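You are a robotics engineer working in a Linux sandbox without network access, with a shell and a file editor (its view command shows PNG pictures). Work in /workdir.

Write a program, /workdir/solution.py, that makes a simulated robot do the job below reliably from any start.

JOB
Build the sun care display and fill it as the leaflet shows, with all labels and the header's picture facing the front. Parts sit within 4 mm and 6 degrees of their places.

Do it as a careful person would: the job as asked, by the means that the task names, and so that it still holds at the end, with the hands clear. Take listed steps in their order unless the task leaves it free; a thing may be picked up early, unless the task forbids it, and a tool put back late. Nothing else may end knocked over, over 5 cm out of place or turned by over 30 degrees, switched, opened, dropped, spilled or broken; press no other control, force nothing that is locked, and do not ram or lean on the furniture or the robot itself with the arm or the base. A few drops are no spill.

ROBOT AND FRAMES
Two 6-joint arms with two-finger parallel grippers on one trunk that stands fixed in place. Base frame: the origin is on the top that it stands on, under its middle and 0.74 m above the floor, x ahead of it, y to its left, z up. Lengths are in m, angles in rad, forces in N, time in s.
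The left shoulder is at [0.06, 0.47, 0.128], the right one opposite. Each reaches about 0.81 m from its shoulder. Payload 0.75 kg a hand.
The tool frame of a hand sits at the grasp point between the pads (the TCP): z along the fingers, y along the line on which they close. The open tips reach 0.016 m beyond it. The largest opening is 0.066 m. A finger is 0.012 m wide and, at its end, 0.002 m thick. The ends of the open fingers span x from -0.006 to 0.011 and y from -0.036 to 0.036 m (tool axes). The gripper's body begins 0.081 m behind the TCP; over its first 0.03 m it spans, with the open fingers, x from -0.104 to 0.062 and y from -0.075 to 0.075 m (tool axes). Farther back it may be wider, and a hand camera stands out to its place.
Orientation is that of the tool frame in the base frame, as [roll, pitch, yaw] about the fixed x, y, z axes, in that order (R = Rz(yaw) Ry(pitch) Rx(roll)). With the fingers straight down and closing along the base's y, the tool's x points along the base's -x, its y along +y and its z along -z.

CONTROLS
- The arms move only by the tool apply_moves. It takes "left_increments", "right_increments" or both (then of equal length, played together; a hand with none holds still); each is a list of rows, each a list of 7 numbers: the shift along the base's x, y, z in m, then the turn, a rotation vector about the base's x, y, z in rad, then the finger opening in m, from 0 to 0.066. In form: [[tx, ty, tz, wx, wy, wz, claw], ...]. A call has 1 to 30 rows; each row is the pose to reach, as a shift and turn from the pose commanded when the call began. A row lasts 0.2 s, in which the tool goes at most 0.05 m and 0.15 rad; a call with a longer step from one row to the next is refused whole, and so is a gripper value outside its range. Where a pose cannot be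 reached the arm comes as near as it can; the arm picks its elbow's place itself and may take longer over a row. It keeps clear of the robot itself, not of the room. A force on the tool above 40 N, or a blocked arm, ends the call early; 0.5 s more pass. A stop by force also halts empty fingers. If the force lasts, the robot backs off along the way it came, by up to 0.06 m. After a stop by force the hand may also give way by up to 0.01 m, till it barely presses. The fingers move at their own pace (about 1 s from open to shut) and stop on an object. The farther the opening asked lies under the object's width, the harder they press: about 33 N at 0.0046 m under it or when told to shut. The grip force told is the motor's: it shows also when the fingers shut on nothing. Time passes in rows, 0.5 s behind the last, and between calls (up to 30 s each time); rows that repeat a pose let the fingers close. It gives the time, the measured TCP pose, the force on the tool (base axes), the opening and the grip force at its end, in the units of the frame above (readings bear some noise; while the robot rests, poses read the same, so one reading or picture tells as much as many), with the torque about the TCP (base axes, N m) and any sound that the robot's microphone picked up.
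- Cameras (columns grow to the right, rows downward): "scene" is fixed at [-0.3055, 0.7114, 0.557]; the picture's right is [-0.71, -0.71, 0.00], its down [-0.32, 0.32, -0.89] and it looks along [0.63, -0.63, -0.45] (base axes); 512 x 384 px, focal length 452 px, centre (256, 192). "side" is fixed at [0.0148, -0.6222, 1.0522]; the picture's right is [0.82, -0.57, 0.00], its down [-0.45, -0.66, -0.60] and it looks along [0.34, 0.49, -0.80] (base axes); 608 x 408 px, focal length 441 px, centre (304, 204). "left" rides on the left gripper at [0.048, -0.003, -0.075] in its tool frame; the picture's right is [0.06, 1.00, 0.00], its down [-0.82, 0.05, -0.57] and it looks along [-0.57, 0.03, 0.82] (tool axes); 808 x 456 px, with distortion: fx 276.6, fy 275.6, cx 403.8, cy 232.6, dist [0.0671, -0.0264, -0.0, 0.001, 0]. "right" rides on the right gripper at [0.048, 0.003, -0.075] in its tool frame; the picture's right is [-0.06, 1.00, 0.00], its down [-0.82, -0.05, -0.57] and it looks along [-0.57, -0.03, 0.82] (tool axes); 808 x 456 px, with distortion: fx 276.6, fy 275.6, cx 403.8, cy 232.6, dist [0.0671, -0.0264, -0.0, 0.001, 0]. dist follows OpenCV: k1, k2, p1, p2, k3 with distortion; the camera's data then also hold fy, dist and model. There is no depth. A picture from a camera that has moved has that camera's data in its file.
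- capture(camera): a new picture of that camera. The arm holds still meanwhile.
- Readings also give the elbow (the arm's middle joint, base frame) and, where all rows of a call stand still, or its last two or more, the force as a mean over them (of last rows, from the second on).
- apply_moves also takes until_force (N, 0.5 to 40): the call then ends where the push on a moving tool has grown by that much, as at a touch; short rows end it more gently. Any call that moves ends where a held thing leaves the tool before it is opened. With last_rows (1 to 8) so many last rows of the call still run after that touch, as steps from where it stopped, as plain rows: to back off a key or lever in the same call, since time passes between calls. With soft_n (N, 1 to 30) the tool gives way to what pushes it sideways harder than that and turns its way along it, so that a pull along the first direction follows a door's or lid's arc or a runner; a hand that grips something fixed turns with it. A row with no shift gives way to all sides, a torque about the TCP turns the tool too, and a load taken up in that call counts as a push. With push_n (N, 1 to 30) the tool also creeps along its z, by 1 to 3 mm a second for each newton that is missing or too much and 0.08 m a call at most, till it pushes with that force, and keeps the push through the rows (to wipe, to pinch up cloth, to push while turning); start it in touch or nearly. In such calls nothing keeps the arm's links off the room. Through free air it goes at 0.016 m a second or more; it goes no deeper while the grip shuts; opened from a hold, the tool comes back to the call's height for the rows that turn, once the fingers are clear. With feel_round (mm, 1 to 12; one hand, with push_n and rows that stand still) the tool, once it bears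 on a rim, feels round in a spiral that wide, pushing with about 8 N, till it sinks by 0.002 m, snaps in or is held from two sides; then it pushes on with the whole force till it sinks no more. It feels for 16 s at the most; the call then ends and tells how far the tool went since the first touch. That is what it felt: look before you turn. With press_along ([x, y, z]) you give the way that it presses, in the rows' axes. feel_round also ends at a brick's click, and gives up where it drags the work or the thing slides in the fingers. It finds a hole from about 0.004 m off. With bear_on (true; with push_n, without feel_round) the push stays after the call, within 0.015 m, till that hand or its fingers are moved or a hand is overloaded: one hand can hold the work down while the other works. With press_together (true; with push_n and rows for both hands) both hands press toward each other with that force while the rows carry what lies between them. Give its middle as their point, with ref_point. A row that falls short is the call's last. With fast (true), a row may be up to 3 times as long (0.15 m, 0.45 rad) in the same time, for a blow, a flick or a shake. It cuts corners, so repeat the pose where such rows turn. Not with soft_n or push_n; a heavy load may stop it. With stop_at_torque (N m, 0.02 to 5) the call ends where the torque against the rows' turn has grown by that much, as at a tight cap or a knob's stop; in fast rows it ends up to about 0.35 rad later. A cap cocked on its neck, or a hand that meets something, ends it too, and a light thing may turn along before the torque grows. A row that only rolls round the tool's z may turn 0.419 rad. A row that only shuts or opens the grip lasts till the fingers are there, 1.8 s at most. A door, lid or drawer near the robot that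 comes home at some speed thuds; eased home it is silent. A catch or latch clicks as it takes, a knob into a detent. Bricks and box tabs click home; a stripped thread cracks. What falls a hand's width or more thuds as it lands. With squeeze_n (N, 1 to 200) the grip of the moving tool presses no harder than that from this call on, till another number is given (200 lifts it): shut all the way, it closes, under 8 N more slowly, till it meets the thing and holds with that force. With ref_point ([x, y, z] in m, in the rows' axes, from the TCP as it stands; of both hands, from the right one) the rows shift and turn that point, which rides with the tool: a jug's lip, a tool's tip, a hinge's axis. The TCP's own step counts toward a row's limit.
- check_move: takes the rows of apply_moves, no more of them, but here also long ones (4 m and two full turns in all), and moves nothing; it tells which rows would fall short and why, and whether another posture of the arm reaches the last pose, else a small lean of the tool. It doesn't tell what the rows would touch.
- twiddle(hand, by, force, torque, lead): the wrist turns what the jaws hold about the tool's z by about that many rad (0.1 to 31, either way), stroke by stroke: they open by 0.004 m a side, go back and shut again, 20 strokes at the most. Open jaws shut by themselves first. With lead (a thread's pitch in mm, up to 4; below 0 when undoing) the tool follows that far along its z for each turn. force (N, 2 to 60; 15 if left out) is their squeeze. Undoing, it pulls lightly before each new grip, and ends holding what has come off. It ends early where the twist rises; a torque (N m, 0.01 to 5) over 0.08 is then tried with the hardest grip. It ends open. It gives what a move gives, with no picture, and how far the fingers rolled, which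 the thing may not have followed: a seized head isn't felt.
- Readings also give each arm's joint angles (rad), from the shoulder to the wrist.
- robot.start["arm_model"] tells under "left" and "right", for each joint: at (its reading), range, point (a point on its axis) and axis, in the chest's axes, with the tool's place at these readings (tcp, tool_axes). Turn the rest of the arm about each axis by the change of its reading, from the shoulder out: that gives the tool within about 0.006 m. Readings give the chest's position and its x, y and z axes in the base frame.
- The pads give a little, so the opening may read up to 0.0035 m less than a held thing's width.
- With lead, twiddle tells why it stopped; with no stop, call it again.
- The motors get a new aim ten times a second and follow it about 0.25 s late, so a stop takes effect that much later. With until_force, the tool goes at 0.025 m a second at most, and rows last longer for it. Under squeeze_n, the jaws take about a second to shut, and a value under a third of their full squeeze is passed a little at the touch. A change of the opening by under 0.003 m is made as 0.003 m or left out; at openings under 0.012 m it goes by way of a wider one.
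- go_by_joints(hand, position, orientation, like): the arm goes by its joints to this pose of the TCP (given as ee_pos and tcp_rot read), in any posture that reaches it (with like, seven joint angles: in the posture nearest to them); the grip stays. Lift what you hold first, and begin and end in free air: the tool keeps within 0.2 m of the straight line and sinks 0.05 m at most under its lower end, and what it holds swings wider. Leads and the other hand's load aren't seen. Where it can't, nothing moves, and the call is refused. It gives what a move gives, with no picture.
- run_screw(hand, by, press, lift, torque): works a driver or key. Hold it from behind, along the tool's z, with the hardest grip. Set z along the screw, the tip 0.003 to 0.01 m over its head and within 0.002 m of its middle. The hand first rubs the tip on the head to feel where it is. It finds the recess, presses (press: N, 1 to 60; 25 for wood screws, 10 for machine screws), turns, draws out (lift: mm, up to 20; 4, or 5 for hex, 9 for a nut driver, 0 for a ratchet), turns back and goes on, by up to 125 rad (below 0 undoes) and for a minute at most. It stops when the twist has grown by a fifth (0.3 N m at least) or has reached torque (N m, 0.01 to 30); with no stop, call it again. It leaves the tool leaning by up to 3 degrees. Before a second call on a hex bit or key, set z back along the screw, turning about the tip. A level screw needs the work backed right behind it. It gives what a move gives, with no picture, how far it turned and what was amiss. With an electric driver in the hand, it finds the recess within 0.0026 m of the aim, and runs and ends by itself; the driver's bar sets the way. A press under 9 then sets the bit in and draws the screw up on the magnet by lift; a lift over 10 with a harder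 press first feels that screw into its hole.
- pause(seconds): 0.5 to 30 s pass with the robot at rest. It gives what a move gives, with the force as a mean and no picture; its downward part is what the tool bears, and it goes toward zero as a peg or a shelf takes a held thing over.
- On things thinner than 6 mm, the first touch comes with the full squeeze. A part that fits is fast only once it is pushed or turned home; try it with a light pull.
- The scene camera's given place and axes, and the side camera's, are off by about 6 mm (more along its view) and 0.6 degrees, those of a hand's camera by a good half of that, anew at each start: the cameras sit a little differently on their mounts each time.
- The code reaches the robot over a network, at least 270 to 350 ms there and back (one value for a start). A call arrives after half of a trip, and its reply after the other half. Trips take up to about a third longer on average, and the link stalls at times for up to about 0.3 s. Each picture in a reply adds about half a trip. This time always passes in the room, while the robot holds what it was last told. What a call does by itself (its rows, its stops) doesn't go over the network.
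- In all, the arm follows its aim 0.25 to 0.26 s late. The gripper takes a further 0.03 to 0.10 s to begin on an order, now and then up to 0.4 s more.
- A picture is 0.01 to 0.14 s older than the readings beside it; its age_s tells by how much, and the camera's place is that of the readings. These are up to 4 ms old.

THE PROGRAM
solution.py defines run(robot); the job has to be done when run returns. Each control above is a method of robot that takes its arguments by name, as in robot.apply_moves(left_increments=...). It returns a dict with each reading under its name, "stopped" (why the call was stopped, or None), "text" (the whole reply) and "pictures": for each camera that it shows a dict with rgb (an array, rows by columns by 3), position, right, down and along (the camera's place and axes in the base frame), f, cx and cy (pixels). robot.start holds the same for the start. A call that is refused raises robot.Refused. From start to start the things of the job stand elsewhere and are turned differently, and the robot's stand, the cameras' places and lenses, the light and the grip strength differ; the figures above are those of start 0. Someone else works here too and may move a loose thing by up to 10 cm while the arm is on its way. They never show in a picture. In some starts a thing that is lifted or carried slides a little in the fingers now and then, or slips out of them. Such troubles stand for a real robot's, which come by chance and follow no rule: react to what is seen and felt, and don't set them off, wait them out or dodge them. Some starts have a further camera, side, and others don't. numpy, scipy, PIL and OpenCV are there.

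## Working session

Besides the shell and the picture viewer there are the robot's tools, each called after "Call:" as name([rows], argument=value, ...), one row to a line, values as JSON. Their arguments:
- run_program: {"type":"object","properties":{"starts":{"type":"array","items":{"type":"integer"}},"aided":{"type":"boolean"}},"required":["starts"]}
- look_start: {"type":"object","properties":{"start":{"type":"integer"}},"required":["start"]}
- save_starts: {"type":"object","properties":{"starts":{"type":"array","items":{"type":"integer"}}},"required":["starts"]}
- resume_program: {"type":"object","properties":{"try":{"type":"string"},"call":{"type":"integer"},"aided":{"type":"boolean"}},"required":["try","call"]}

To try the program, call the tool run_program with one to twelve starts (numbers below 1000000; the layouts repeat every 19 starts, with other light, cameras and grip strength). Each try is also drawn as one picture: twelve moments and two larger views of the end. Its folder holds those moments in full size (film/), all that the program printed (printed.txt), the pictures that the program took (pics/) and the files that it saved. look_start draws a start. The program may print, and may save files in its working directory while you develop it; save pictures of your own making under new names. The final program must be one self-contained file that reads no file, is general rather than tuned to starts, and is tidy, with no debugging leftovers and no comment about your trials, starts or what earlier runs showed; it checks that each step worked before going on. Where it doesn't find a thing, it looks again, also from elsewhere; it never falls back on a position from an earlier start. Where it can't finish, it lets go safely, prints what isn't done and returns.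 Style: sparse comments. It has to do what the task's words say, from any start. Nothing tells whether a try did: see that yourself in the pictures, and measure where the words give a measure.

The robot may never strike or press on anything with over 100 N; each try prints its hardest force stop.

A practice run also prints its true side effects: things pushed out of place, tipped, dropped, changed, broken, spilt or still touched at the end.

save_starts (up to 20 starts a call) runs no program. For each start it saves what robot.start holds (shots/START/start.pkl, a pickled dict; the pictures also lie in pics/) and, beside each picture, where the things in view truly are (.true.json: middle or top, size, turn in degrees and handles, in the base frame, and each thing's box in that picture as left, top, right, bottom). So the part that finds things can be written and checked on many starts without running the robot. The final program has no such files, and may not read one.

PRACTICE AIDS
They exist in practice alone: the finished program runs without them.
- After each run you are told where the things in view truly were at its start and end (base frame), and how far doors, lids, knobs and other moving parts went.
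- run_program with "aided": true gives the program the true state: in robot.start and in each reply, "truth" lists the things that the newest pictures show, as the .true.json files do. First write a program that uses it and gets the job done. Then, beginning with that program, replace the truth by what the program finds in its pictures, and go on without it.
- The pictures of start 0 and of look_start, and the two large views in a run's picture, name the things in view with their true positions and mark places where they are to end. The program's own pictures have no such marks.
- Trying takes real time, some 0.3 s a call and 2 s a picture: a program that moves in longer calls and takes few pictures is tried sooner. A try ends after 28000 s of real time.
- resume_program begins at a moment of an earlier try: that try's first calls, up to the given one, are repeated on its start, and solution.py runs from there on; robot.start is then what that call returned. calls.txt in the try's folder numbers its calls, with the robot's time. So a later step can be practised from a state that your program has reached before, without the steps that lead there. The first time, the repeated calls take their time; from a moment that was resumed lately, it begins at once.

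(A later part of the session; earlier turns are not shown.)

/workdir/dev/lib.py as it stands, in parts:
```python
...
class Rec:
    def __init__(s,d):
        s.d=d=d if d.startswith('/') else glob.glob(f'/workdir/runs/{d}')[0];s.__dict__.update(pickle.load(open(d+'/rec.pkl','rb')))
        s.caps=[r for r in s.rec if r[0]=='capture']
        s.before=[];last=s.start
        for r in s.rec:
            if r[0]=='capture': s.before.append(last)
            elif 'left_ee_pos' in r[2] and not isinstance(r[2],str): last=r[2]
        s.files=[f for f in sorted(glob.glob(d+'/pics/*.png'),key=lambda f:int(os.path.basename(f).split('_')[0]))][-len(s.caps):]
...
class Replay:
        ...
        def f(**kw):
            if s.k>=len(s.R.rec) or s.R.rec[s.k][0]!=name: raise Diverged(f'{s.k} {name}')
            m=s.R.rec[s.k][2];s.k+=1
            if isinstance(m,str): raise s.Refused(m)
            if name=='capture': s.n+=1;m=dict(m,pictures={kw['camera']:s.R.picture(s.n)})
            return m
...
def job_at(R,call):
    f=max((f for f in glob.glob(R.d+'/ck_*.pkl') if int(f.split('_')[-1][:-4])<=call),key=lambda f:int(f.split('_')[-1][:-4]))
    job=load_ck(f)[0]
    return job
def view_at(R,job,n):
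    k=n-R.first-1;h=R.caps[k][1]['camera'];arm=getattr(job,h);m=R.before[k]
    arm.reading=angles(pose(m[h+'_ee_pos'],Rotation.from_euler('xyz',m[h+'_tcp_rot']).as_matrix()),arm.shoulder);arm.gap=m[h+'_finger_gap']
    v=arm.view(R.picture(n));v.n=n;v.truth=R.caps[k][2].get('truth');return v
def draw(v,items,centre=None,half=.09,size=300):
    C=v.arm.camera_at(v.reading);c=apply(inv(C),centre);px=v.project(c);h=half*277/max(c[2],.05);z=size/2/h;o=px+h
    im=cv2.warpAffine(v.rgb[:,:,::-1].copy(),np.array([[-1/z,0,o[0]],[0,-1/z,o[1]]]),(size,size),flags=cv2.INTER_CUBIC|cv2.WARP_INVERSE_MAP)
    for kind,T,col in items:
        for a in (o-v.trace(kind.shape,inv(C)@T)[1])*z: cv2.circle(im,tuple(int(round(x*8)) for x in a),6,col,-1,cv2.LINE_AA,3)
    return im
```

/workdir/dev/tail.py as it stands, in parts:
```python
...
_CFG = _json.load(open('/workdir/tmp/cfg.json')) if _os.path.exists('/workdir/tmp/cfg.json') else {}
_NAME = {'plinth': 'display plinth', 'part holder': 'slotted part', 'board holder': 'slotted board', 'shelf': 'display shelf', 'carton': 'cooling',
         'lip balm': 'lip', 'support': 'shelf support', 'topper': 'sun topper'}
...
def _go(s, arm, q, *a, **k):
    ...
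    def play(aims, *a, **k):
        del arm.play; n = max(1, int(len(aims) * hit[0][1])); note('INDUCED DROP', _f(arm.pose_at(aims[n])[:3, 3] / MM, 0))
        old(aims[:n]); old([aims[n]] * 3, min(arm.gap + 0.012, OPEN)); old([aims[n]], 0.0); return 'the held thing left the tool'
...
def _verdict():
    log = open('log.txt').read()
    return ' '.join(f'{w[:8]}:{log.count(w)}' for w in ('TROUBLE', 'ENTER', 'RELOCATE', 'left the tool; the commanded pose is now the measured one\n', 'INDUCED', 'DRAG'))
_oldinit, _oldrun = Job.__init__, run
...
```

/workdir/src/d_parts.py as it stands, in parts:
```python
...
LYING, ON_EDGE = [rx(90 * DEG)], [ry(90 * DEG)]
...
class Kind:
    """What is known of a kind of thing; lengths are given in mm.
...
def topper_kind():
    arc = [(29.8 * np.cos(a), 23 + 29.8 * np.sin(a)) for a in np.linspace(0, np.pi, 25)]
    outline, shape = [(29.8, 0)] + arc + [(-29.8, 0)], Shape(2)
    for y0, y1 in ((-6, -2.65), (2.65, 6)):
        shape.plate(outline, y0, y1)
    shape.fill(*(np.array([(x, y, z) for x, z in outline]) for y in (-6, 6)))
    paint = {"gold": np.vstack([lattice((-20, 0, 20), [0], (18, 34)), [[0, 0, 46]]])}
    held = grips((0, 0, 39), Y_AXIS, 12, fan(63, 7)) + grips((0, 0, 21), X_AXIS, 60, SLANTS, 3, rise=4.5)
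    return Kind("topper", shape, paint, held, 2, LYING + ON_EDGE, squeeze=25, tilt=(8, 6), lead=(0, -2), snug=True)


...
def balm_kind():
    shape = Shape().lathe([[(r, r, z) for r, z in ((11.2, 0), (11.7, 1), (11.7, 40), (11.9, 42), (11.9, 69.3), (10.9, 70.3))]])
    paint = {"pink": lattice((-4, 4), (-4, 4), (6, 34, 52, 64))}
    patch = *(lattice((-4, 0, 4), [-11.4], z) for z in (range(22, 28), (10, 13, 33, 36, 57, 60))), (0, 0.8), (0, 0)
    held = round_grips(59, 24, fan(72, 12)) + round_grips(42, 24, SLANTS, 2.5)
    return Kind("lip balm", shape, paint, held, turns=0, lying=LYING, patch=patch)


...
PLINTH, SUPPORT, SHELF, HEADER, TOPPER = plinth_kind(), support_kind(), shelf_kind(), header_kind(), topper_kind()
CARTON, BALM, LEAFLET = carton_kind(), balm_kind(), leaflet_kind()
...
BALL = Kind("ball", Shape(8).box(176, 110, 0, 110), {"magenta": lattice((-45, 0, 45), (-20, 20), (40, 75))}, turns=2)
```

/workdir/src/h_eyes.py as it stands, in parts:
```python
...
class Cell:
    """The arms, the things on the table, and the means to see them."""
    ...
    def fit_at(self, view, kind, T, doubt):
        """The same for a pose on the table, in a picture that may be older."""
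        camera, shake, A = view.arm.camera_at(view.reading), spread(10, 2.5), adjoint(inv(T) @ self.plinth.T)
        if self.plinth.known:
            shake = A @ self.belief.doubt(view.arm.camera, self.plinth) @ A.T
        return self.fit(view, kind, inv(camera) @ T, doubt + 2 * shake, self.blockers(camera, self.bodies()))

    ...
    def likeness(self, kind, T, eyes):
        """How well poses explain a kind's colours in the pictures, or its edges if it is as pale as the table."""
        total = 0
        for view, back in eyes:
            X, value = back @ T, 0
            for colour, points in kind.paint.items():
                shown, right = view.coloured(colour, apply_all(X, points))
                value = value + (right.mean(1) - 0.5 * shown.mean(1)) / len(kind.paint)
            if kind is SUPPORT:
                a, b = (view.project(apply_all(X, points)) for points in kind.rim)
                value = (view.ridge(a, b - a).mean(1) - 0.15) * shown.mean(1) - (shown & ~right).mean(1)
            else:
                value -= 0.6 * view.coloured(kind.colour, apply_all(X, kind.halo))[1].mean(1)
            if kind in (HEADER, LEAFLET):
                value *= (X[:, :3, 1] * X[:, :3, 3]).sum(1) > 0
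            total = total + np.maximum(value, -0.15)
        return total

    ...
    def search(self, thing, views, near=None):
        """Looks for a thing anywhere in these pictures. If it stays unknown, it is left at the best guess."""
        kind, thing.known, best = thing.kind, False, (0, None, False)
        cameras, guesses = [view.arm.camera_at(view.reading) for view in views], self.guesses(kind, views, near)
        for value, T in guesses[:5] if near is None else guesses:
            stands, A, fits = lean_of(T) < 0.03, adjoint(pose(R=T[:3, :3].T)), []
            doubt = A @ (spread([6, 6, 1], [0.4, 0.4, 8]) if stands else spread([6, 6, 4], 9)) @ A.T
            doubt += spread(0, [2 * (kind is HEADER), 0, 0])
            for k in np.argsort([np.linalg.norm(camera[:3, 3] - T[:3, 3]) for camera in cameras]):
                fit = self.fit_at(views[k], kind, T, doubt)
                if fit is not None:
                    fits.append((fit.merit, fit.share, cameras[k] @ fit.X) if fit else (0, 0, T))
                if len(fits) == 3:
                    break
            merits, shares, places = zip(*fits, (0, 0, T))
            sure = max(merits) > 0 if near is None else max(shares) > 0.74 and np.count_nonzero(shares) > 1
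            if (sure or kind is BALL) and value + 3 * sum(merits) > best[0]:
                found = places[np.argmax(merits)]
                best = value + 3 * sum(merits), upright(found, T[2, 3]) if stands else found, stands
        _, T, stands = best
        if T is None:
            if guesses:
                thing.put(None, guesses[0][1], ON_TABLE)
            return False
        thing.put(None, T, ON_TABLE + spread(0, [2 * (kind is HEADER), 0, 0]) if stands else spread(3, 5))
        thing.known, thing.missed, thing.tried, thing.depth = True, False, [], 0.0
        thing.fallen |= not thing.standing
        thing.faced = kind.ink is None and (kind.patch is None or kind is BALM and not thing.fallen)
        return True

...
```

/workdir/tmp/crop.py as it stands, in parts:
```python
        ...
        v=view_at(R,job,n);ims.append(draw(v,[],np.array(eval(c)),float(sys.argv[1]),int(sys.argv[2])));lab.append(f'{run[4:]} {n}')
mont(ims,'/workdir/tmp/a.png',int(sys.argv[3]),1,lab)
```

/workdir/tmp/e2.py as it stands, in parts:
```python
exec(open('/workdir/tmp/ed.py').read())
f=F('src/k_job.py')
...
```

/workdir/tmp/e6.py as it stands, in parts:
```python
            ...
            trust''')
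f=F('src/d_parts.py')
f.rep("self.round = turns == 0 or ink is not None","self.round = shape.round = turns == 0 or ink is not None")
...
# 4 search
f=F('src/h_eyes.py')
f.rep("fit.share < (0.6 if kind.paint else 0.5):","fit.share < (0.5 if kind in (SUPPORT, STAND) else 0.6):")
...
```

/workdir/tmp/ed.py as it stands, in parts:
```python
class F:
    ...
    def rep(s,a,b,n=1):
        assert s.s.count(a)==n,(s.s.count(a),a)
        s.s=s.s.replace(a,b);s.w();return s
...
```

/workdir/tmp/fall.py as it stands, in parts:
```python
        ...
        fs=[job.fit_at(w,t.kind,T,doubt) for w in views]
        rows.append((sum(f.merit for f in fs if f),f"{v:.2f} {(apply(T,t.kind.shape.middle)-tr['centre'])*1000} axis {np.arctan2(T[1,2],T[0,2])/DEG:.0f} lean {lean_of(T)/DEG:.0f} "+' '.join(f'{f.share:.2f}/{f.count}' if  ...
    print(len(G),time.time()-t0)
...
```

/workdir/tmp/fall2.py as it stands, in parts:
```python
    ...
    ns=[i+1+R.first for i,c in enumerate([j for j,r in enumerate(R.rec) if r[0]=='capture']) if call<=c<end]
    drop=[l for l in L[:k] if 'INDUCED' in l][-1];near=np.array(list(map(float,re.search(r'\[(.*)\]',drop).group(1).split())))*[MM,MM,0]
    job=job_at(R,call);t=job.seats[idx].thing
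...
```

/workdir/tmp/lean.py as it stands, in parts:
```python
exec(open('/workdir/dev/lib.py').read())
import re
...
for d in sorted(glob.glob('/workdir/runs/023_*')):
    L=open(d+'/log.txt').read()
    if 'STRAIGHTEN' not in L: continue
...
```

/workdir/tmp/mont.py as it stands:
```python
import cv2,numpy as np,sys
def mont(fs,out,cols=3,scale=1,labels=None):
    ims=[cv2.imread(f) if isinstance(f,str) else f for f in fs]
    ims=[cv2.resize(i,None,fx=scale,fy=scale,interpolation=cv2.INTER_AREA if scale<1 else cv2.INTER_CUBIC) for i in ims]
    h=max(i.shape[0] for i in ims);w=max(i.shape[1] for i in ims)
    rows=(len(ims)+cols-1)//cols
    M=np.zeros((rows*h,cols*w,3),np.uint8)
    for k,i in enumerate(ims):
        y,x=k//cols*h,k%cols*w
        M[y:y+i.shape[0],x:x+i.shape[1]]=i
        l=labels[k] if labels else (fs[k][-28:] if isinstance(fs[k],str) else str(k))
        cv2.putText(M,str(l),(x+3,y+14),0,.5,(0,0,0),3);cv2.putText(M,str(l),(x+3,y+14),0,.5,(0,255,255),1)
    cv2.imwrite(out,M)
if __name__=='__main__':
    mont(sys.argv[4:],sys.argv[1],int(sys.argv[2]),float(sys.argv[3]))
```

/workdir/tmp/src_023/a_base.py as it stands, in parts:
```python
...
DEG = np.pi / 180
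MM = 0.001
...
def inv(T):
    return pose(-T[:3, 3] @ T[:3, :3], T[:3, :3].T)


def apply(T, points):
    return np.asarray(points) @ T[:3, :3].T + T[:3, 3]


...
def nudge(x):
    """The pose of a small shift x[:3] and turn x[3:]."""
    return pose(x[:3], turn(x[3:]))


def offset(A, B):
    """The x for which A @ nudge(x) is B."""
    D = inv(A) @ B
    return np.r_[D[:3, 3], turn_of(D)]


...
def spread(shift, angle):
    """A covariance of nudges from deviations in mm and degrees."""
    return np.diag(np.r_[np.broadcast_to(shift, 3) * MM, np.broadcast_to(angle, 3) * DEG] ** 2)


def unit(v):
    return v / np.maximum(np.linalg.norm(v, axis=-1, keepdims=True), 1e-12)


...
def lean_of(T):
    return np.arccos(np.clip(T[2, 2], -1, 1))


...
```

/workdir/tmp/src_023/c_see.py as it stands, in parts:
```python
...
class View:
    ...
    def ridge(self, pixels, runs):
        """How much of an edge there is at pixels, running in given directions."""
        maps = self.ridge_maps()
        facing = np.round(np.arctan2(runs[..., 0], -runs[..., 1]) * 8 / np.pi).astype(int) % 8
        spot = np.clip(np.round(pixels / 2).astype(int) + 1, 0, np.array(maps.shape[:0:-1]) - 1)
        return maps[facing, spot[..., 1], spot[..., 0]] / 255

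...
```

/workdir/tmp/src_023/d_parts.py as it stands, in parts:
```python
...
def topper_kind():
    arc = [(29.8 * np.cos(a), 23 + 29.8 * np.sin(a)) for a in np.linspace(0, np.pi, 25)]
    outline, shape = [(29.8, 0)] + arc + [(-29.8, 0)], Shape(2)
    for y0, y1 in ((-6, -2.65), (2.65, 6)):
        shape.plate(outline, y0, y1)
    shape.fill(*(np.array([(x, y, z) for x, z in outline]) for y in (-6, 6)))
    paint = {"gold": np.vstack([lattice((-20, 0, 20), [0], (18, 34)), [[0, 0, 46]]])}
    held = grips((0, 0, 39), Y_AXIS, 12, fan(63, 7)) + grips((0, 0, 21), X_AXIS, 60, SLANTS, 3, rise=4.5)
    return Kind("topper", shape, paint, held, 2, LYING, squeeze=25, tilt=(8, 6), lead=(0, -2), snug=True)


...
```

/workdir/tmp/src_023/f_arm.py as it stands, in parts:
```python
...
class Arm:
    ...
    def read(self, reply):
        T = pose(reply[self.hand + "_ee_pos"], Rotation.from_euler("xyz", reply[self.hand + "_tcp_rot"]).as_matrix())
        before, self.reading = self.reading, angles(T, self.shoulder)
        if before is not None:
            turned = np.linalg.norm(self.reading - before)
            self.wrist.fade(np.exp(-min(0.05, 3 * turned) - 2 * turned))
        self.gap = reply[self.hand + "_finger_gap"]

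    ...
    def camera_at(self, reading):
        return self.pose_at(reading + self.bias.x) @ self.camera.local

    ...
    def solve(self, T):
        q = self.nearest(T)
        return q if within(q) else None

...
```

```bash
cd /workdir && cat > tmp/fall3.py <<'EOF'
exec(open('/workdir/dev/lib.py').read())
import re
ims=[]
for a in sys.argv[1:]:
    run,idx,name,*more=a.split(':')
    idx=int(idx);R=Rec(run);L=open(R.d+'/log.txt').read().split('\n')
    k=[i for i,l in enumerate(L) if 'RELOCATE '+name in l][0];call=int(L[k].split()[0])
    end=[int(l.split()[0]) for l in L[k:] if 'search '+name in l][0]
    ns=[i+1+R.first for i,c in enumerate([j for j,r in enumerate(R.rec) if r[0]=='capture']) if call<=c<end]
    if more: ns=list(map(int,more[0].split(',')))
    drop=[l for l in L[:k] if 'INDUCED' in l][-1];near=np.array(list(map(float,re.search(r'\[(.*)\]',drop).group(1).split())))*[MM,MM,0]
    job=job_at(R,call);t=job.seats[idx].thing;job.scenery=[x for x in job.things if x.kind in (LEAFLET,BALL)]
    views=[view_at(R,job,n) for n in ns];t.known=False
    tr=[x for v in views for x in v.truth or [] if name.split()[0] in x['name']]
    true=min(tr,key=lambda x:np.linalg.norm(np.subtract(x['centre'],near)))
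    print(run,ns,near,true['centre'],true['yaw'],true['tilt'])
    og,of=job.guesses,job.fit_at;G=[];Fs={}
    def g(*a): G[:]=og(*a);return G
    def fa(v,kind,T,d): f=of(v,kind,T,d);Fs.setdefault(T.tobytes(),[]).append(f and f'{f.share:.2f}/{f.count}');return f
    job.guesses,job.fit_at=g,fa
    ok=Cell.search(job,t,views,near)
    for v,T in G[:int(os.environ.get('TOP',6))]:
        m=apply(T,t.kind.shape.middle);print(f'   {v:.2f} {m*1000} d{np.linalg.norm(m-true["centre"])*1000:.0f} up{T[2,:3]}',Fs.get(T.tobytes()))
    print('  ->',ok,t.middle*1000,f'd{np.linalg.norm(t.middle-true["centre"])*1000:.0f}',t.T[2,:3])
    ims+=[draw(v,[(t.kind,t.T,(0,0,255))],np.array(true['centre']),.07,300) for v in views[:3]]
cv2.imwrite('/workdir/tmp/a.png',np.vstack([np.hstack(ims[i:i+3]) for i in range(0,len(ims),3)]))
EOF
python3 tmp/fall3.py 023_start33:1:support 023_start37:1:support "023_start36:9:orange tube" | cut -c1-200
```

```text
023_start33 [37, 38, 39] [0.27 0.09 0.  ] [0.213, 0.151, 0.028] 50.0 90
   1.13 [393.29 135.78  29.65] d181 up[-0.97  0.22 -0.1 ] ['0.84/32', '0.84/78', False]
   1.12 [393.33 139.11  27.92] d181 up[-0.97 -0.22 -0.07] ['0.74/46', '0.54/66', '0.84/117']
   1.07 [389.1  147.97  35.73] d176 up[ 0.09 -0.17  0.98] ['0.87/26', False, '0.82/93']
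   1.01 [209.53 150.93  28.66] d4 up[-1.    0.06  0.03] ['0.91/117', '0.75/129', '0.63/109']
   1.01 [408.39 179.64  36.09] d198 up[-0.07  0.21  0.98] [False, False, '0.61/76']
   0.98 [408.88  95.84  28.93] d204 up[-0.98  0.19  0.04] [None, False, '0.84/118']
  -> True [202.73 154.48  21.14] d13 [-0.98 -0.03 -0.22]
023_start37 [37, 38, 39] [0.38 0.21 0.  ] [0.375, 0.231, 0.036] -14.0 0
   1.81 [462.98 208.61  29.41] d91 up[-1.    0.07  0.06] ['0.54/75', '0.59/73', False]
   1.79 [456.23 247.57  28.01] d83 up[-1.   -0.08 -0.01] ['0.58/85', '0.57/69', False]
   1.77 [464.99 198.98  28.66] d96 up[-0.99 -0.12 -0.07] ['0.59/68', False, '0.52/69']
   1.66 [461.88 210.11  36.07] d89 up[-0.05  0.07  1.  ] ['0.60/69', False, False]
   1.49 [468.52 177.25  29.66] d108 up[-0.99  0.12  0.08] ['0.58/68', '0.56/67', False]
   1.46 [452.51 265.92  35.23] d85 up[-0.01  0.11  0.99] ['0.62/66', '0.57/70', False]
  -> True [370.77 229.16  35.  ] d5 [0. 0. 1.]
023_start36 [235, 236, 237] [0.4  0.03 0.  ] [0.533, -0.062, 0.017] -137.0 90
   0.28 [515.2  -46.91  17.73] d23 up[ 0.58  0.82 -0.07] [False, None, None]
   0.22 [539.02 -37.39  12.23] d26 up[-0.01  0.99 -0.14] [False, False, None]
   0.20 [559.85 -88.14  12.55] d38 up[ 0.    0.99 -0.12] ['0.79/53', False, None]
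   0.14 [556.23 -62.29  12.55] d24 up[ 0.    0.99 -0.12] [False, None, None]
   0.14 [529.8   12.12  56.1 ] d84 up[0. 0. 1.] [False, None, None]
   0.12 [531.84 -69.64  12.55] d9 up[ 0.    0.99 -0.12] ['0.61/44', False, None]
  -> False [515.2  -46.91  17.73] d23 [ 0.58  0.82 -0.07]
```

View /workdir/tmp/a.png

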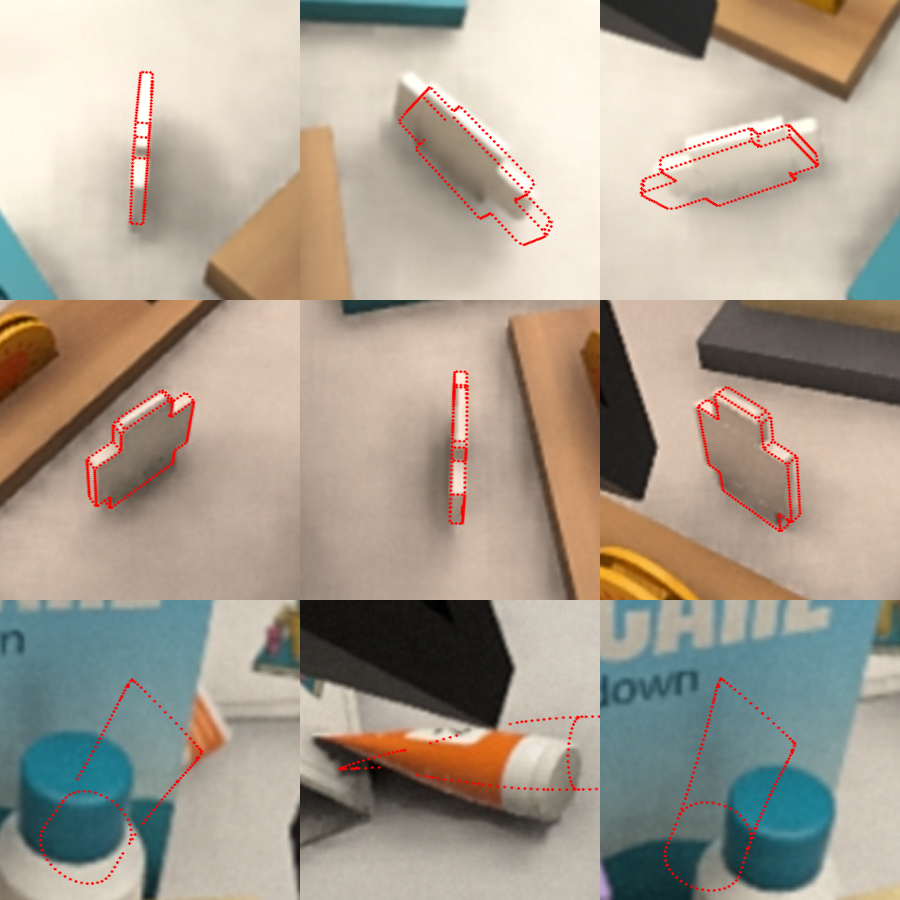

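```bash
cd /workdir && python3 tmp/fall3.py "023_start36:9:orange tube:238,239,240,241,242" "023_start36:9:orange tube:241,242,243,244,245" "023_start36:9:orange tube:246,247,248,244,245" | cut -c1-200
```

```text
023_start36 [238, 239, 240, 241, 242] [0.4  0.03 0.  ] [0.533, -0.062, 0.017] -137.0 90
   0.82 [559.66 -63.58  33.43] d31 up[-0.55  0.74 -0.4 ] [False, False, False]
   0.40 [540.76 -95.34  17.24] d34 up[0.01 1.   0.04] [False, False, False]
   0.29 [550.95 -58.63  12.38] d19 up[-0.    0.99 -0.14] [False, '0.79/92', '0.72/75']
  -> True [534.14 -64.    24.1 ] d7 [0.04 1.   0.05]
023_start36 [241, 242, 243, 244, 245] [0.4  0.03 0.  ] [0.533, -0.062, 0.017] -137.0 90
   0.67 [536.69 -56.66  14.07] d7 up[ 0.3   0.95 -0.08] [None, '0.85/99', '0.86/98', '0.91/41']
   0.62 [567.77 -54.96  12.7 ] d36 up[ 0.04  0.99 -0.13] [False, False, False]
   0.41 [536.8  -95.49  12.55] d34 up[ 0.    0.99 -0.12] [False, False, False]
   0.37 [550.51 -53.55  12.55] d20 up[ 0.    0.99 -0.12] [None, False, False, None, False]
   0.29 [ 543.87 -110.3    56.1 ] d63 up[0. 0. 1.] [False, False, False]
   0.19 [552.26 -99.22  14.84] d42 up[-0.06  1.   -0.  ] [False, False, False]
  -> True [533.9  -60.17  18.14] d2 [ 0.16  0.99 -0.03]
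023_start36 [246, 247, 248, 244, 245] [0.4  0.03 0.  ] [0.533, -0.062, 0.017] -137.0 90
   0.28 [541.11 -68.5   12.55] d11 up[ 0.    0.99 -0.12] [None, '0.81/96', '0.70/85', '0.60/57']
  -> True [534.02 -64.61  24.97] d8 [0.12 0.99 0.06]
```

View /workdir/tmp/a.png

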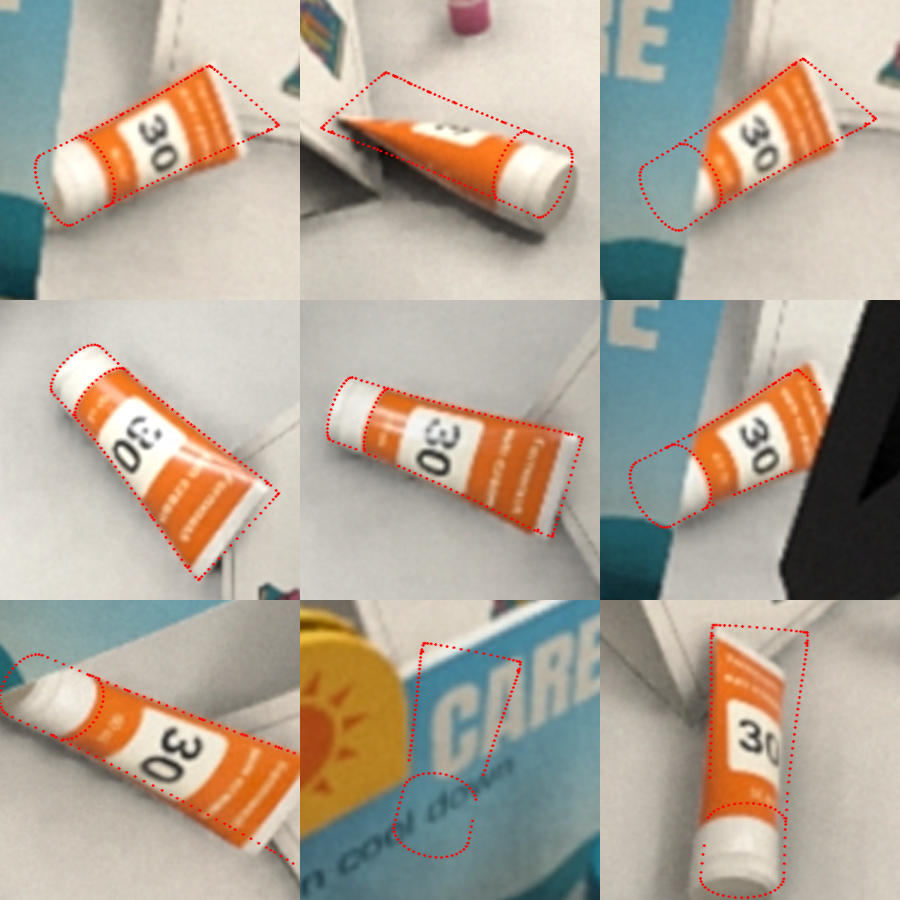

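```bash
cd /workdir && cat > tmp/fallall.py <<'EOF'
exec(open('/workdir/dev/lib.py').read())
import re
part=int(sys.argv[1]);cases=[]
for d in sorted(glob.glob('/workdir/runs/02[13]_*')):
    if not os.path.exists(d+'/rec.pkl'): continue
    L=open(d+'/log.txt').read().split('\n')
    for i,l in enumerate(L):
        if 'INDUCED DROP' not in l: continue
        rel=[k for k in range(i,min(i+25,len(L))) if 'RELOCATE' in L[k]]
        if rel: cases.append((d,L,i,rel[0]))
def agreed(self,kind,views,T):
    for size in (9,5,3):
        doubt=spread(.6*size,size);info,pull=np.linalg.inv(doubt),np.zeros(6)
        for view in views:
            fit=self.fit_at(view,kind,T,doubt)
            if fit:
                w=np.linalg.solve(np.eye(6)+fit.info[:6,:6]@spread(2,1.5),fit.info[:6,:6])
                info,pull=info+w,pull+w@offset(T,view.arm.camera_at(view.reading)@fit.X)
        T=T@nudge(np.linalg.solve(info,pull))
    return T
for d,L,i,k in cases[part::2]:
    R=Rec(d);name=L[k].split('RELOCATE ')[1].strip();call=int(L[k].split()[0])
    ends=[int(l.split()[0]) for l in L[k:] if 'search '+name in l]
    if not ends: continue
    ns=[i+1+R.first for i,c in enumerate([j for j,r in enumerate(R.rec) if r[0]=='capture']) if call<=c<ends[0]][-5:]
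    near=np.array(list(map(float,re.search(r'\[(.*)\]',L[i]).group(1).split())))*[MM,MM,0]
    job=job_at(R,call);job.scenery=[x for x in job.things if x.kind in (LEAFLET,BALL)]
    t=[s.thing for s in job.seats if s.thing.kind.name==name and s not in job.done]
    if not t: continue
    t=t[0];views=[view_at(R,job,n) for n in ns];t.known=False
    key={'carton':'cooling','lip balm':'lip','shelf':'display shelf'}.get(name,name.split()[0])
    tr=[x for v in views for x in v.truth or [] if key in x['name']]
    if not tr: print(d[-11:],name,'not in view');continue
    ok=Cell.search(job,t,views,near);true=min(tr,key=lambda x:np.linalg.norm(np.subtract(x['centre'],t.middle)))
    s=f"{d[-11:]} {name:13s} {ok} tilt {true['tilt']:4.0f} d {np.linalg.norm(t.middle-true['centre'])*1000:.1f} l {abs(90-abs(90-lean_of(t.T)/DEG))-abs(90-abs(90-true['tilt'])):.0f}"
    if ok and not t.standing:
        t.known=False;T=agreed(job,t.kind,views,t.T)
        s+=f" => d {np.linalg.norm(apply(T,t.kind.shape.middle)-true['centre'])*1000:.1f} l {abs(90-abs(90-lean_of(T)/DEG))-abs(90-abs(90-true['tilt'])):.0f} turned {np.linalg.norm(offset(t.T,T)[3:])/DEG:.0f}"
    print(s,flush=True)
EOF
python3 tmp/fallall.py 0 > tmp/o1.txt 2>&1 & python3 tmp/fallall.py 1 > tmp/o2.txt 2>&1; wait; sort -k2 tmp/o1.txt tmp/o2.txt | cut -c1-150
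```

```text
021_start17 blue tube     False tilt   96 d 45.2 l 4
023_start35 blue tube     True tilt   96 d 3.9 l -1 => d 3.5 l -1 turned 1
023_start39 blue tube     True tilt   96 d 5.4 l -3 => d 5.9 l -1 turned 2
021_start17 carton        True tilt   90 d 1.4 l -1 => d 1.9 l -1 turned 1
023_start38 carton        True tilt   90 d 2.6 l -0 => d 2.2 l -0 turned 1
021_start10 carton        True tilt   90 d 5.6 l -0 => d 6.4 l -1 turned 0
021_start12 carton        True tilt   90 d 5.8 l -1 => d 5.3 l -1 turned 1
023_start36 green bottle  True tilt    0 d 2.0 l 0
023_start32 green bottle  True tilt    0 d 4.2 l 0
021_start11 green bottle  True tilt   90 d 3.9 l -1 => d 3.4 l -0 turned 1
023_start39 green bottle  True tilt   90 d 5.4 l -0 => d 4.9 l -0 turned 0
023_start43 green bottle  True tilt   90 d 5.5 l -1 => d 6.3 l -1 turned 1
023_start35 lip balm      True tilt   90 d 4.1 l -2 => d 4.0 l -0 turned 2
023_start41 lip balm      True tilt   90 d 4.1 l -3 => d 5.2 l -1 turned 2
023_start43 lip balm      True tilt   90 d 4.4 l -3 => d 5.4 l -1 turned 2
023_start39 lip balm      True tilt   90 d 4.5 l -0 => d 4.1 l -1 turned 1
023_start36 orange tube   False tilt   90 d 23.4 l -4
023_start40 orange tube   True tilt    0 d 6.7 l 0
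023_start34 orange tube   True tilt   96 d 3.5 l -5 => d 3.1 l -5 turned 1
023_start43 orange tube   True tilt   96 d 5.8 l -6 => d 4.3 l -2 turned 5
023_start36 shelf         True tilt   19 d 2.3 l 0 => d 2.4 l 0 turned 1
023_start42 support       True tilt    0 d 2.7 l 0
023_start37 support       True tilt    0 d 4.7 l 0
023_start33 support       True tilt   90 d 12.8 l -13 => d 5.0 l -0 turned 12
021_start18 support       True tilt   90 d 146.4 l -7 => d 146.8 l -10 turned 6
021_start14 support       True tilt   90 d 161.2 l -5 => d 164.0 l -0 turned 10
021_start11 support       True tilt   90 d 2.3 l -0 => d 2.2 l -0 turned 1
023_start32 support       True tilt   90 d 3.9 l -0 => d 4.8 l -1 turned 1
021_start16 support       True tilt   90 d 339.0 l -17 => d 340.2 l -14 turned 3
023_start40 support       True tilt   90 d 6.8 l -2 => d 5.4 l -0 turned 3
/021_start9 support       True tilt  106 d 2.6 l -1 => d 4.3 l -4 turned 4
/021_start7 support       True tilt  106 d 4.3 l 1 => d 4.1 l 1 turned 1
023_start35 support       True tilt  115 d 3.3 l 2 => d 3.1 l -1 turned 3
/021_start8 topper        False tilt   35 d 5.9 l -27
021_start15 topper        False tilt   90 d 36.1 l -90
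023_start38 topper        True tilt    0 d 3.5 l 0
021_start10 topper        True tilt    0 d 4.6 l 2
023_start41 topper        True tilt   90 d 8.2 l -6 => d 3.7 l -9 turned 4
023_start34 white bottle  False tilt   90 d 8.3 l 0
021_start11 white bottle  True tilt   90 d 3.2 l -3 => d 2.9 l -1 turned 1
023_start43 white bottle  True tilt   90 d 4.4 l -1 => d 4.7 l -0 turned 1
021_start13 white bottle  True tilt   90 d 4.9 l -0 => d 4.9 l -1 turned 0
023_start40 white bottle  True tilt   90 d 7.1 l -4 => d 5.9 l -2 turned 2
023_start32 yellow tube   False tilt   96 d 429.7 l -84
023_start38 yellow tube   True tilt   96 d 2.6 l -2 => d 1.4 l -1 turned 1
023_start41 yellow tube   True tilt   96 d 5.0 l -1 => d 5.4 l -4 turned 3
```

```bash
cd /workdir && grep -h "INDUCED DROP" runs/021_start1[468]/log.txt | head -12; grep -n "^ *[0-9]* *[0-9.]* INSTALL\|INDUCED" runs/021_start14/log.txt | head -5; TOP=5 python3 tmp/fall3.py 021_start14:0:support 021_start16:1:support 021_start18:0:support | cut -c1-200
```

```text
  49  147.8   INDUCED DROP [435 132 333]
  84  242.6   INDUCED DROP [305 189 220]
  93  255.6   INDUCED DROP [332 217 212]
51:  38   95.1 INSTALL support
73:  49  147.8   INDUCED DROP [435 132 333]
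021_start14 [22, 23, 24] [0.43 0.13 0.  ] [0.274, 0.116, 0.014] -74.0 90
   1.13 [499.02 342.4   29.64] d320 up[-0.98 -0.14 -0.14] [None, False, '0.94/101']
   1.09 [442.6   15.46  28.79] d197 up[-1.    0.05  0.03] ['0.67/60', None, '0.83/114']
   1.09 [418.04  81.34  28.64] d149 up[-1.    0.06 -0.03] ['0.51/38', '0.88/95', None]
   1.08 [412.57  97.29  28.5 ] d141 up[-1.   -0.05  0.03] ['0.53/62', None, '0.89/110']
   1.04 [440.97  21.87  31.98] d193 up[-0.96 -0.09  0.25] ['0.70/89', None, '0.88/123']
  -> True [417.37 188.74  26.27] d161 [-0.96 -0.25 -0.09]
021_start16 [37, 38, 39] [0.3  0.19 0.  ] [0.363, -0.188, 0.048] 90.0 0
   1.21 [234.55 178.37  28.4 ] d389 up[-0.94 -0.33  0.12] [False, False, False]
   1.20 [311.79 220.3   57.35] d412 up[0.18 0.09 0.98] ['0.74/82', False, '0.60/61']
   1.20 [317.17 187.15  30.47] d378 up[-1.   -0.01 -0.04] ['0.61/85', '0.60/77', False]
   1.09 [316.79 190.28  36.03] d381 up[-1.  0.  0.] ['0.66/94', False, '0.62/67']
   1.08 [308.2  229.1   31.15] d421 up[-0.98  0.06  0.16] ['0.62/61', False, '0.85/102']
  -> True [300.78 275.76  52.16] d468 [-0.95  0.11  0.29]
021_start18 [41, 42, 43] [0.33 0.22 0.  ] [0.199, 0.258, 0.003] -69.0 90
   1.15 [475.77 159.2   31.84] d295 up[-0.98  0.04  0.21] ['0.73/65', '0.50/75', False]
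   1.14 [465.4  216.22  28.  ] d271 up[-1.  0.  0.] ['0.69/86', False, False]
   1.13 [475.61 161.51  29.16] d294 up[-1.   -0.03  0.06] ['0.68/89', False, False]
   1.13 [340.15 214.14  28.84] d150 up[-0.98  0.2  -0.05] ['0.63/85', False, '0.83/88']
   1.12 [468.64 200.76  28.14] d277 up[-1.   -0.03  0.01] [False, '0.64/86', False]
  -> True [341.77 268.91  33.34] d146 [-0.94  0.32  0.08]
```

```bash
cd /workdir && cat > tmp/e1.py <<'EOF'
exec(open('/workdir/tmp/ed.py').read())
f=F('src/h_eyes.py')
f.rep('''            X, value = back @ T, 0
''','''            X, value = back @ T, 0
            facing = (X[:, :3, 1] * unit(X[:, :3, 3])).sum(1)
''')
f.rep('''(view.ridge(a, b - a).mean(1) - 0.15) * shown.mean(1) - (shown & ~right).mean(1)''',
'''(view.ridge(a, b - a).mean(1) - 0.15) * np.minimum(1.5 * np.abs(facing), 1)
                value = value * shown.mean(1) - (shown & ~right).mean(1)''')
f.rep('''value *= (X[:, :3, 1] * X[:, :3, 3]).sum(1) > 0''','''value *= facing > 0''')
EOF
python3 tmp/e1.py
cat > tmp/sup.py <<'EOF'
exec(open('/workdir/dev/lib.py').read())
import re
part=int(sys.argv[1])
for d in [d for d in sorted(glob.glob('/workdir/runs/02[13]_*')) if os.path.exists(d+'/rec.pkl') and 'RELOCATE support' in open(d+'/log.txt').read()][part::2]:
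    R=Rec(d);L=open(d+'/log.txt').read().split('\n');name='support'
    k=[i for i,l in enumerate(L) if 'RELOCATE '+name in l][0];call=int(L[k].split()[0])
    drop=[l for l in L[:k] if 'INDUCED' in l]
    if not drop: continue
    end=[int(l.split()[0]) for l in L[k:] if 'search '+name in l][0]
    ns=[i+1+R.first for i,c in enumerate([j for j,r in enumerate(R.rec) if r[0]=='capture']) if call<=c<end]
    near=np.array(list(map(float,re.search(r'\[(.*)\]',drop[-1]).group(1).split())))*[MM,MM,0]
    job=job_at(R,call);job.scenery=[x for x in job.things if x.kind in (LEAFLET,BALL)];t=job.seats[len(job.done)].thing
    views=[view_at(R,job,n) for n in ns];t.known=False;other=[s for s in job.supports if s is not t][0]
    tr=[x for v in views for x in v.truth or [] if 'support' in x['name'] and np.linalg.norm(x['centre']-other.middle)>.03]
    true=tr[0] if tr else dict(centre=[0,0,0],tilt=-1)
    og,of=job.guesses,job.fit_at;G=[];Fs={}
    def g(*a): G[:]=og(*a);return G
    def fa(v,kind,T,d): f=of(v,kind,T,d);Fs.setdefault(T.tobytes(),[]).append(f and f'{f.share:.2f}/{f.count}');return f
    job.guesses,job.fit_at=g,fa
    ok=Cell.search(job,t,views,near)
    s=f"{d[-11:]} {true['centre']} {true['tilt']} -> {ok} d{np.linalg.norm(t.middle-true['centre'])*1000:.0f}"
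    for i,(v,T) in enumerate(G):
        m=apply(T,t.kind.shape.middle);dd=np.linalg.norm(m-true["centre"])*1000;fs=Fs.get(T.tobytes());sh=[float(f[:4]) for f in fs if f]
        if len(sh)>1 and max(sh)>.74 or dd<8 and i<10: s+=f'\n    #{i} {v:.2f} d{dd:.0f} n{abs(T[2,1]):.1f} '+' '.join(map(str,fs))
    print(s,flush=True)
EOF
python3 tmp/sup.py 0 > tmp/o1.txt 2>&1 & python3 tmp/sup.py 1 > tmp/o2.txt 2>&1; wait; cat tmp/o1.txt tmp/o2.txt | cut -c1-150
```

```text
021_start11 [0.223, 0.275, 0.025] 90 -> True d2
    #0 2.18 d3 n1.0 0.86/124 0.98/112 0.96/110
    #1 1.50 d3 n1.0 0.62/79 0.55/108 0.54/76
    #4 0.59 d5 n1.0 False False False
021_start16 [0.442, 0.583, 0.028] 90 -> False d492
/021_start7 [0.491, 0.285, 0.014] 106 -> True d5
    #0 1.36 d4 n0.9 0.80/142 0.72/128 0.84/123
    #1 0.97 d3 n1.0 0.53/96 0.55/81 False
    #2 0.86 d8 n0.9 False False 0.52/102
    #10 0.43 d71 n0.0 0.84/118 0.53/62 False
    #22 0.26 d158 n0.1 0.92/128 False 0.50/62
023_start32 [0.213, 0.232, 0.003] 90 -> True d4
    #0 0.68 d6 n1.0 0.85/165 0.93/42 0.75/126
    #5 0.50 d4 n1.0 0.65/122 0.65/81 0.83/34
023_start35 [0.448, 0.081, 0.016] 115 -> True d4
    #0 1.45 d5 n0.9 0.96/145 0.75/157 0.68/131
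    #1 0.91 d4 n1.0 0.63/93 0.58/122 0.55/118
    #2 0.90 d7 n0.9 False False 0.58/117
023_start40 [0.45, 0.205, 0.003] 90 -> True d7
    #0 1.77 d6 n1.0 0.75/133 0.77/161 0.88/155
    #1 1.22 d4 n1.0 False 0.57/112 0.60/75
    #2 0.93 d8 n1.0 False False False
    #3 0.92 d4 n1.0 False False False
021_start14 [0.274, 0.116, 0.014] 90 -> True d298
    #5 0.48 d301 n0.1 0.93/37 False 0.95/122
    #7 0.45 d308 n0.0 0.82/32 False 0.95/122
021_start18 [0.199, 0.258, 0.003] 90 -> True d146
    #14 0.31 d151 n0.2 0.66/91 False 0.80/93
/021_start9 [0.493, 0.08, 0.016] 106 -> True d3
    #0 2.02 d4 n0.9 0.99/142 0.78/128 0.77/134
    #1 1.32 d5 n0.9 0.61/121 0.54/87 0.54/89
    #2 1.04 d5 n1.0 False False False
    #5 0.79 d4 n0.9 False False 0.51/91
023_start33 [0.213, 0.151, 0.028] 90 -> True d5
    #4 0.44 d185 n0.0 0.71/41 0.86/113 False
    #7 0.40 d184 n0.0 0.77/48 False 0.79/112
    #9 0.38 d3 n0.0 0.88/127 0.75/130 0.89/154
    #19 0.27 d180 n0.1 0.79/34 False 0.74/111
    #22 0.26 d6 n0.1 0.54/98 0.86/125 0.59/109
023_start37 [0.375, 0.231, 0.036] 0 -> True d4
    #5 0.50 d6 n0.1 0.82/167 0.75/155 0.87/131
    #11 0.39 d4 n0.0 0.72/147 0.76/158 0.89/133
    #21 0.29 d4 n0.0 0.74/150 0.77/160 0.90/135
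023_start42 [0.372, 0.218, 0.062] 0 -> True d3
    #0 0.61 d3 n0.0 0.83/120 0.83/124 0.86/155
    #12 0.43 d40 n0.1 0.85/103 0.69/90 0.54/68
    #14 0.39 d41 n0.0 False 0.55/78 0.86/107
    #16 0.36 d1 n0.0 0.83/121 0.84/125 0.85/153
```

```bash
cd /workdir && cat > tmp/e1.py <<'EOF'
exec(open('/workdir/tmp/ed.py').read())
f=F('src/h_eyes.py')
f.rep('''            sure = max(merits) > 0 if near is None else max(shares) > 0.74 and np.count_nonzero(shares) > 1
''','''            enough = max(len(fits) * (kind is SUPPORT), 2)
            sure = max(merits) > 0 if near is None else max(shares) > 0.74 and np.count_nonzero(shares) >= enough
''')
f=F('src/d_parts.py')
f.rep('''Kind("topper", shape, paint, held, 2, LYING + ON_EDGE, squeeze''','''Kind("topper", shape, paint, held, 2, LYING, squeeze''')
EOF
python3 tmp/e1.py; cat tmp/slips.py; python3 tmp/slips.py | tail -40
```

```text
import pickle,glob,numpy as np,sys,re
for d in sorted(glob.glob('/workdir/runs/0[12]*_start*')):
    try: R=pickle.load(open(d+'/rec.pkl','rb'))['rec']
    except Exception: continue
    grab=None
    for i,(n,k,m) in enumerate(R):
        if isinstance(m,str) or n!='apply_moves': continue
        h='left' if 'left_increments' in k else 'right'
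        if 'squeeze_n' in k: grab=(np.array(m[h+'_ee_pos']),m['t'],m[h+'_finger_gap'],k['squeeze_n']);prev=m
        if m['stopped'] and 'left the tool' in m['stopped']:
            print(d[-12:],h,'gap',round(grab[2]*1e3),'N',grab[3],'moved',np.round((m[h+'_ee_pos']-grab[0])*1e3),'dt',round(m['t']-grab[1],1),'from start of call',round(m['t']-prev['t'],1),re.search(r'row \d+',m['stopped'])[0],'thud' in m['text'])
        prev=m
s/012_start1 right gap 55 N 28 moved [ 73. 100. 162.] dt 7.3 from start of call 5.1 row 11 True
s/018_start3 left gap 5 N 25 moved [  11. -264.   39.] dt 9.2 from start of call 6.0 row 19 False
s/019_start1 right gap 55 N 28 moved [212. 205.  90.] dt 9.6 from start of call 6.8 row 21 False
s/019_start1 right gap 9 N 16 moved [-56. -33. 167.] dt 8.0 from start of call 5.2 row 13 True
s/019_start6 right gap 55 N 28 moved [ 15.   4. 101.] dt 7.4 from start of call 4.6 row 6 False
s/019_start6 right gap 8 N 16 moved [ 24.  26. 144.] dt 7.7 from start of call 4.9 row 13 True
s/019_start7 right gap 7 N 16 moved [ -3.   6. 103.] dt 6.5 from start of call 3.7 row 6 False
/021_start10 right gap 55 N 28 moved [-1.  0. 20.] dt 2.6 from start of call 2.6 row 8 False
/022_start30 right gap 59 N 14 moved [ 6. 91. 70.] dt 10.3 from start of call 6.9 row 8 False
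/022_start30 right gap 59 N 14 moved [-57.  57.  44.] dt 8.4 from start of call 5.5 row 8 False
/023_start43 right gap 23 N 16 moved [ 0.  1. 22.] dt 3.2 from start of call 3.2 row 9 False
```

```bash
cd /workdir && grep -h "search white" runs/02[13]*/log.txt | cut -c1-120 | grep -v " 0.0/0" | head -20; grep -l "search white bottle False" runs/02[13]*/log.txt; TOP=4 python3 tmp/fall3.py "023_start34:7:white bottle" | cut -c1-200
```

```text
 374  982.9    search white bottle True [480 -215 14] err[0.5 2.3 -2.5] 177.4d lean 87.0/90
 310  818.3    search white bottle True [270 -397 15] err[-4.6 -1.5 -1.9] 1.2d lean 89.7/90
 401  998.7    search white bottle True [546 -178 15] err[3.7 3.4 -1.6] 6.1d lean 87.8/90
 363  944.4    search white bottle True [573 -17 19] err[-0.2 -4.6 1.6] -177.9d lean 89.3/90
 414 1094.2    search white bottle True [556 -17 14] err[2.1 -4.5 -3.0] 179.8d lean 89.7/90
 436 1170.7    search white bottle True [537 -16 13] err[1.7 -4.2 -3.9] 179.8d lean 85.4/90
 460 1264.3    search white bottle True [529 -24 16] err[0.8 -6.2 -1.1] 178.7d lean 90.4/90
 398 1056.6    search white bottle False [476 -285 17] 
 400 1075.6    search white bottle True [451 -217 15] err[-3.2 2.7 -1.8] -4.1d lean 90.7/90
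 432 1187.6    search white bottle True [449 -195 15] err[-3.9 3.5 -2.2] -179.5d lean 90.3/90
runs/023_start43/log.txt
023_start34 [165, 166, 167] [ 0.46 -0.11  0.  ] [0.542, -0.181, 0.017] -5.0 90
   1.17 [ 534.4  -177.78   16.07] d8 up[0. 1. 0.] [False, False, False]
   1.09 [ 516.75 -190.94   20.56] d27 up[-0.25  0.96  0.14] [False, False, False]
   1.00 [ 507.58 -215.14   19.23] d49 up[-0.05  0.99  0.11] [False, False, False]
   0.83 [ 561.79 -185.97   18.97] d21 up[ 0.1   0.98 -0.14] [False, False, False]
  -> False [ 534.4  -177.78   16.07] d8 [0. 1. 0.]
```

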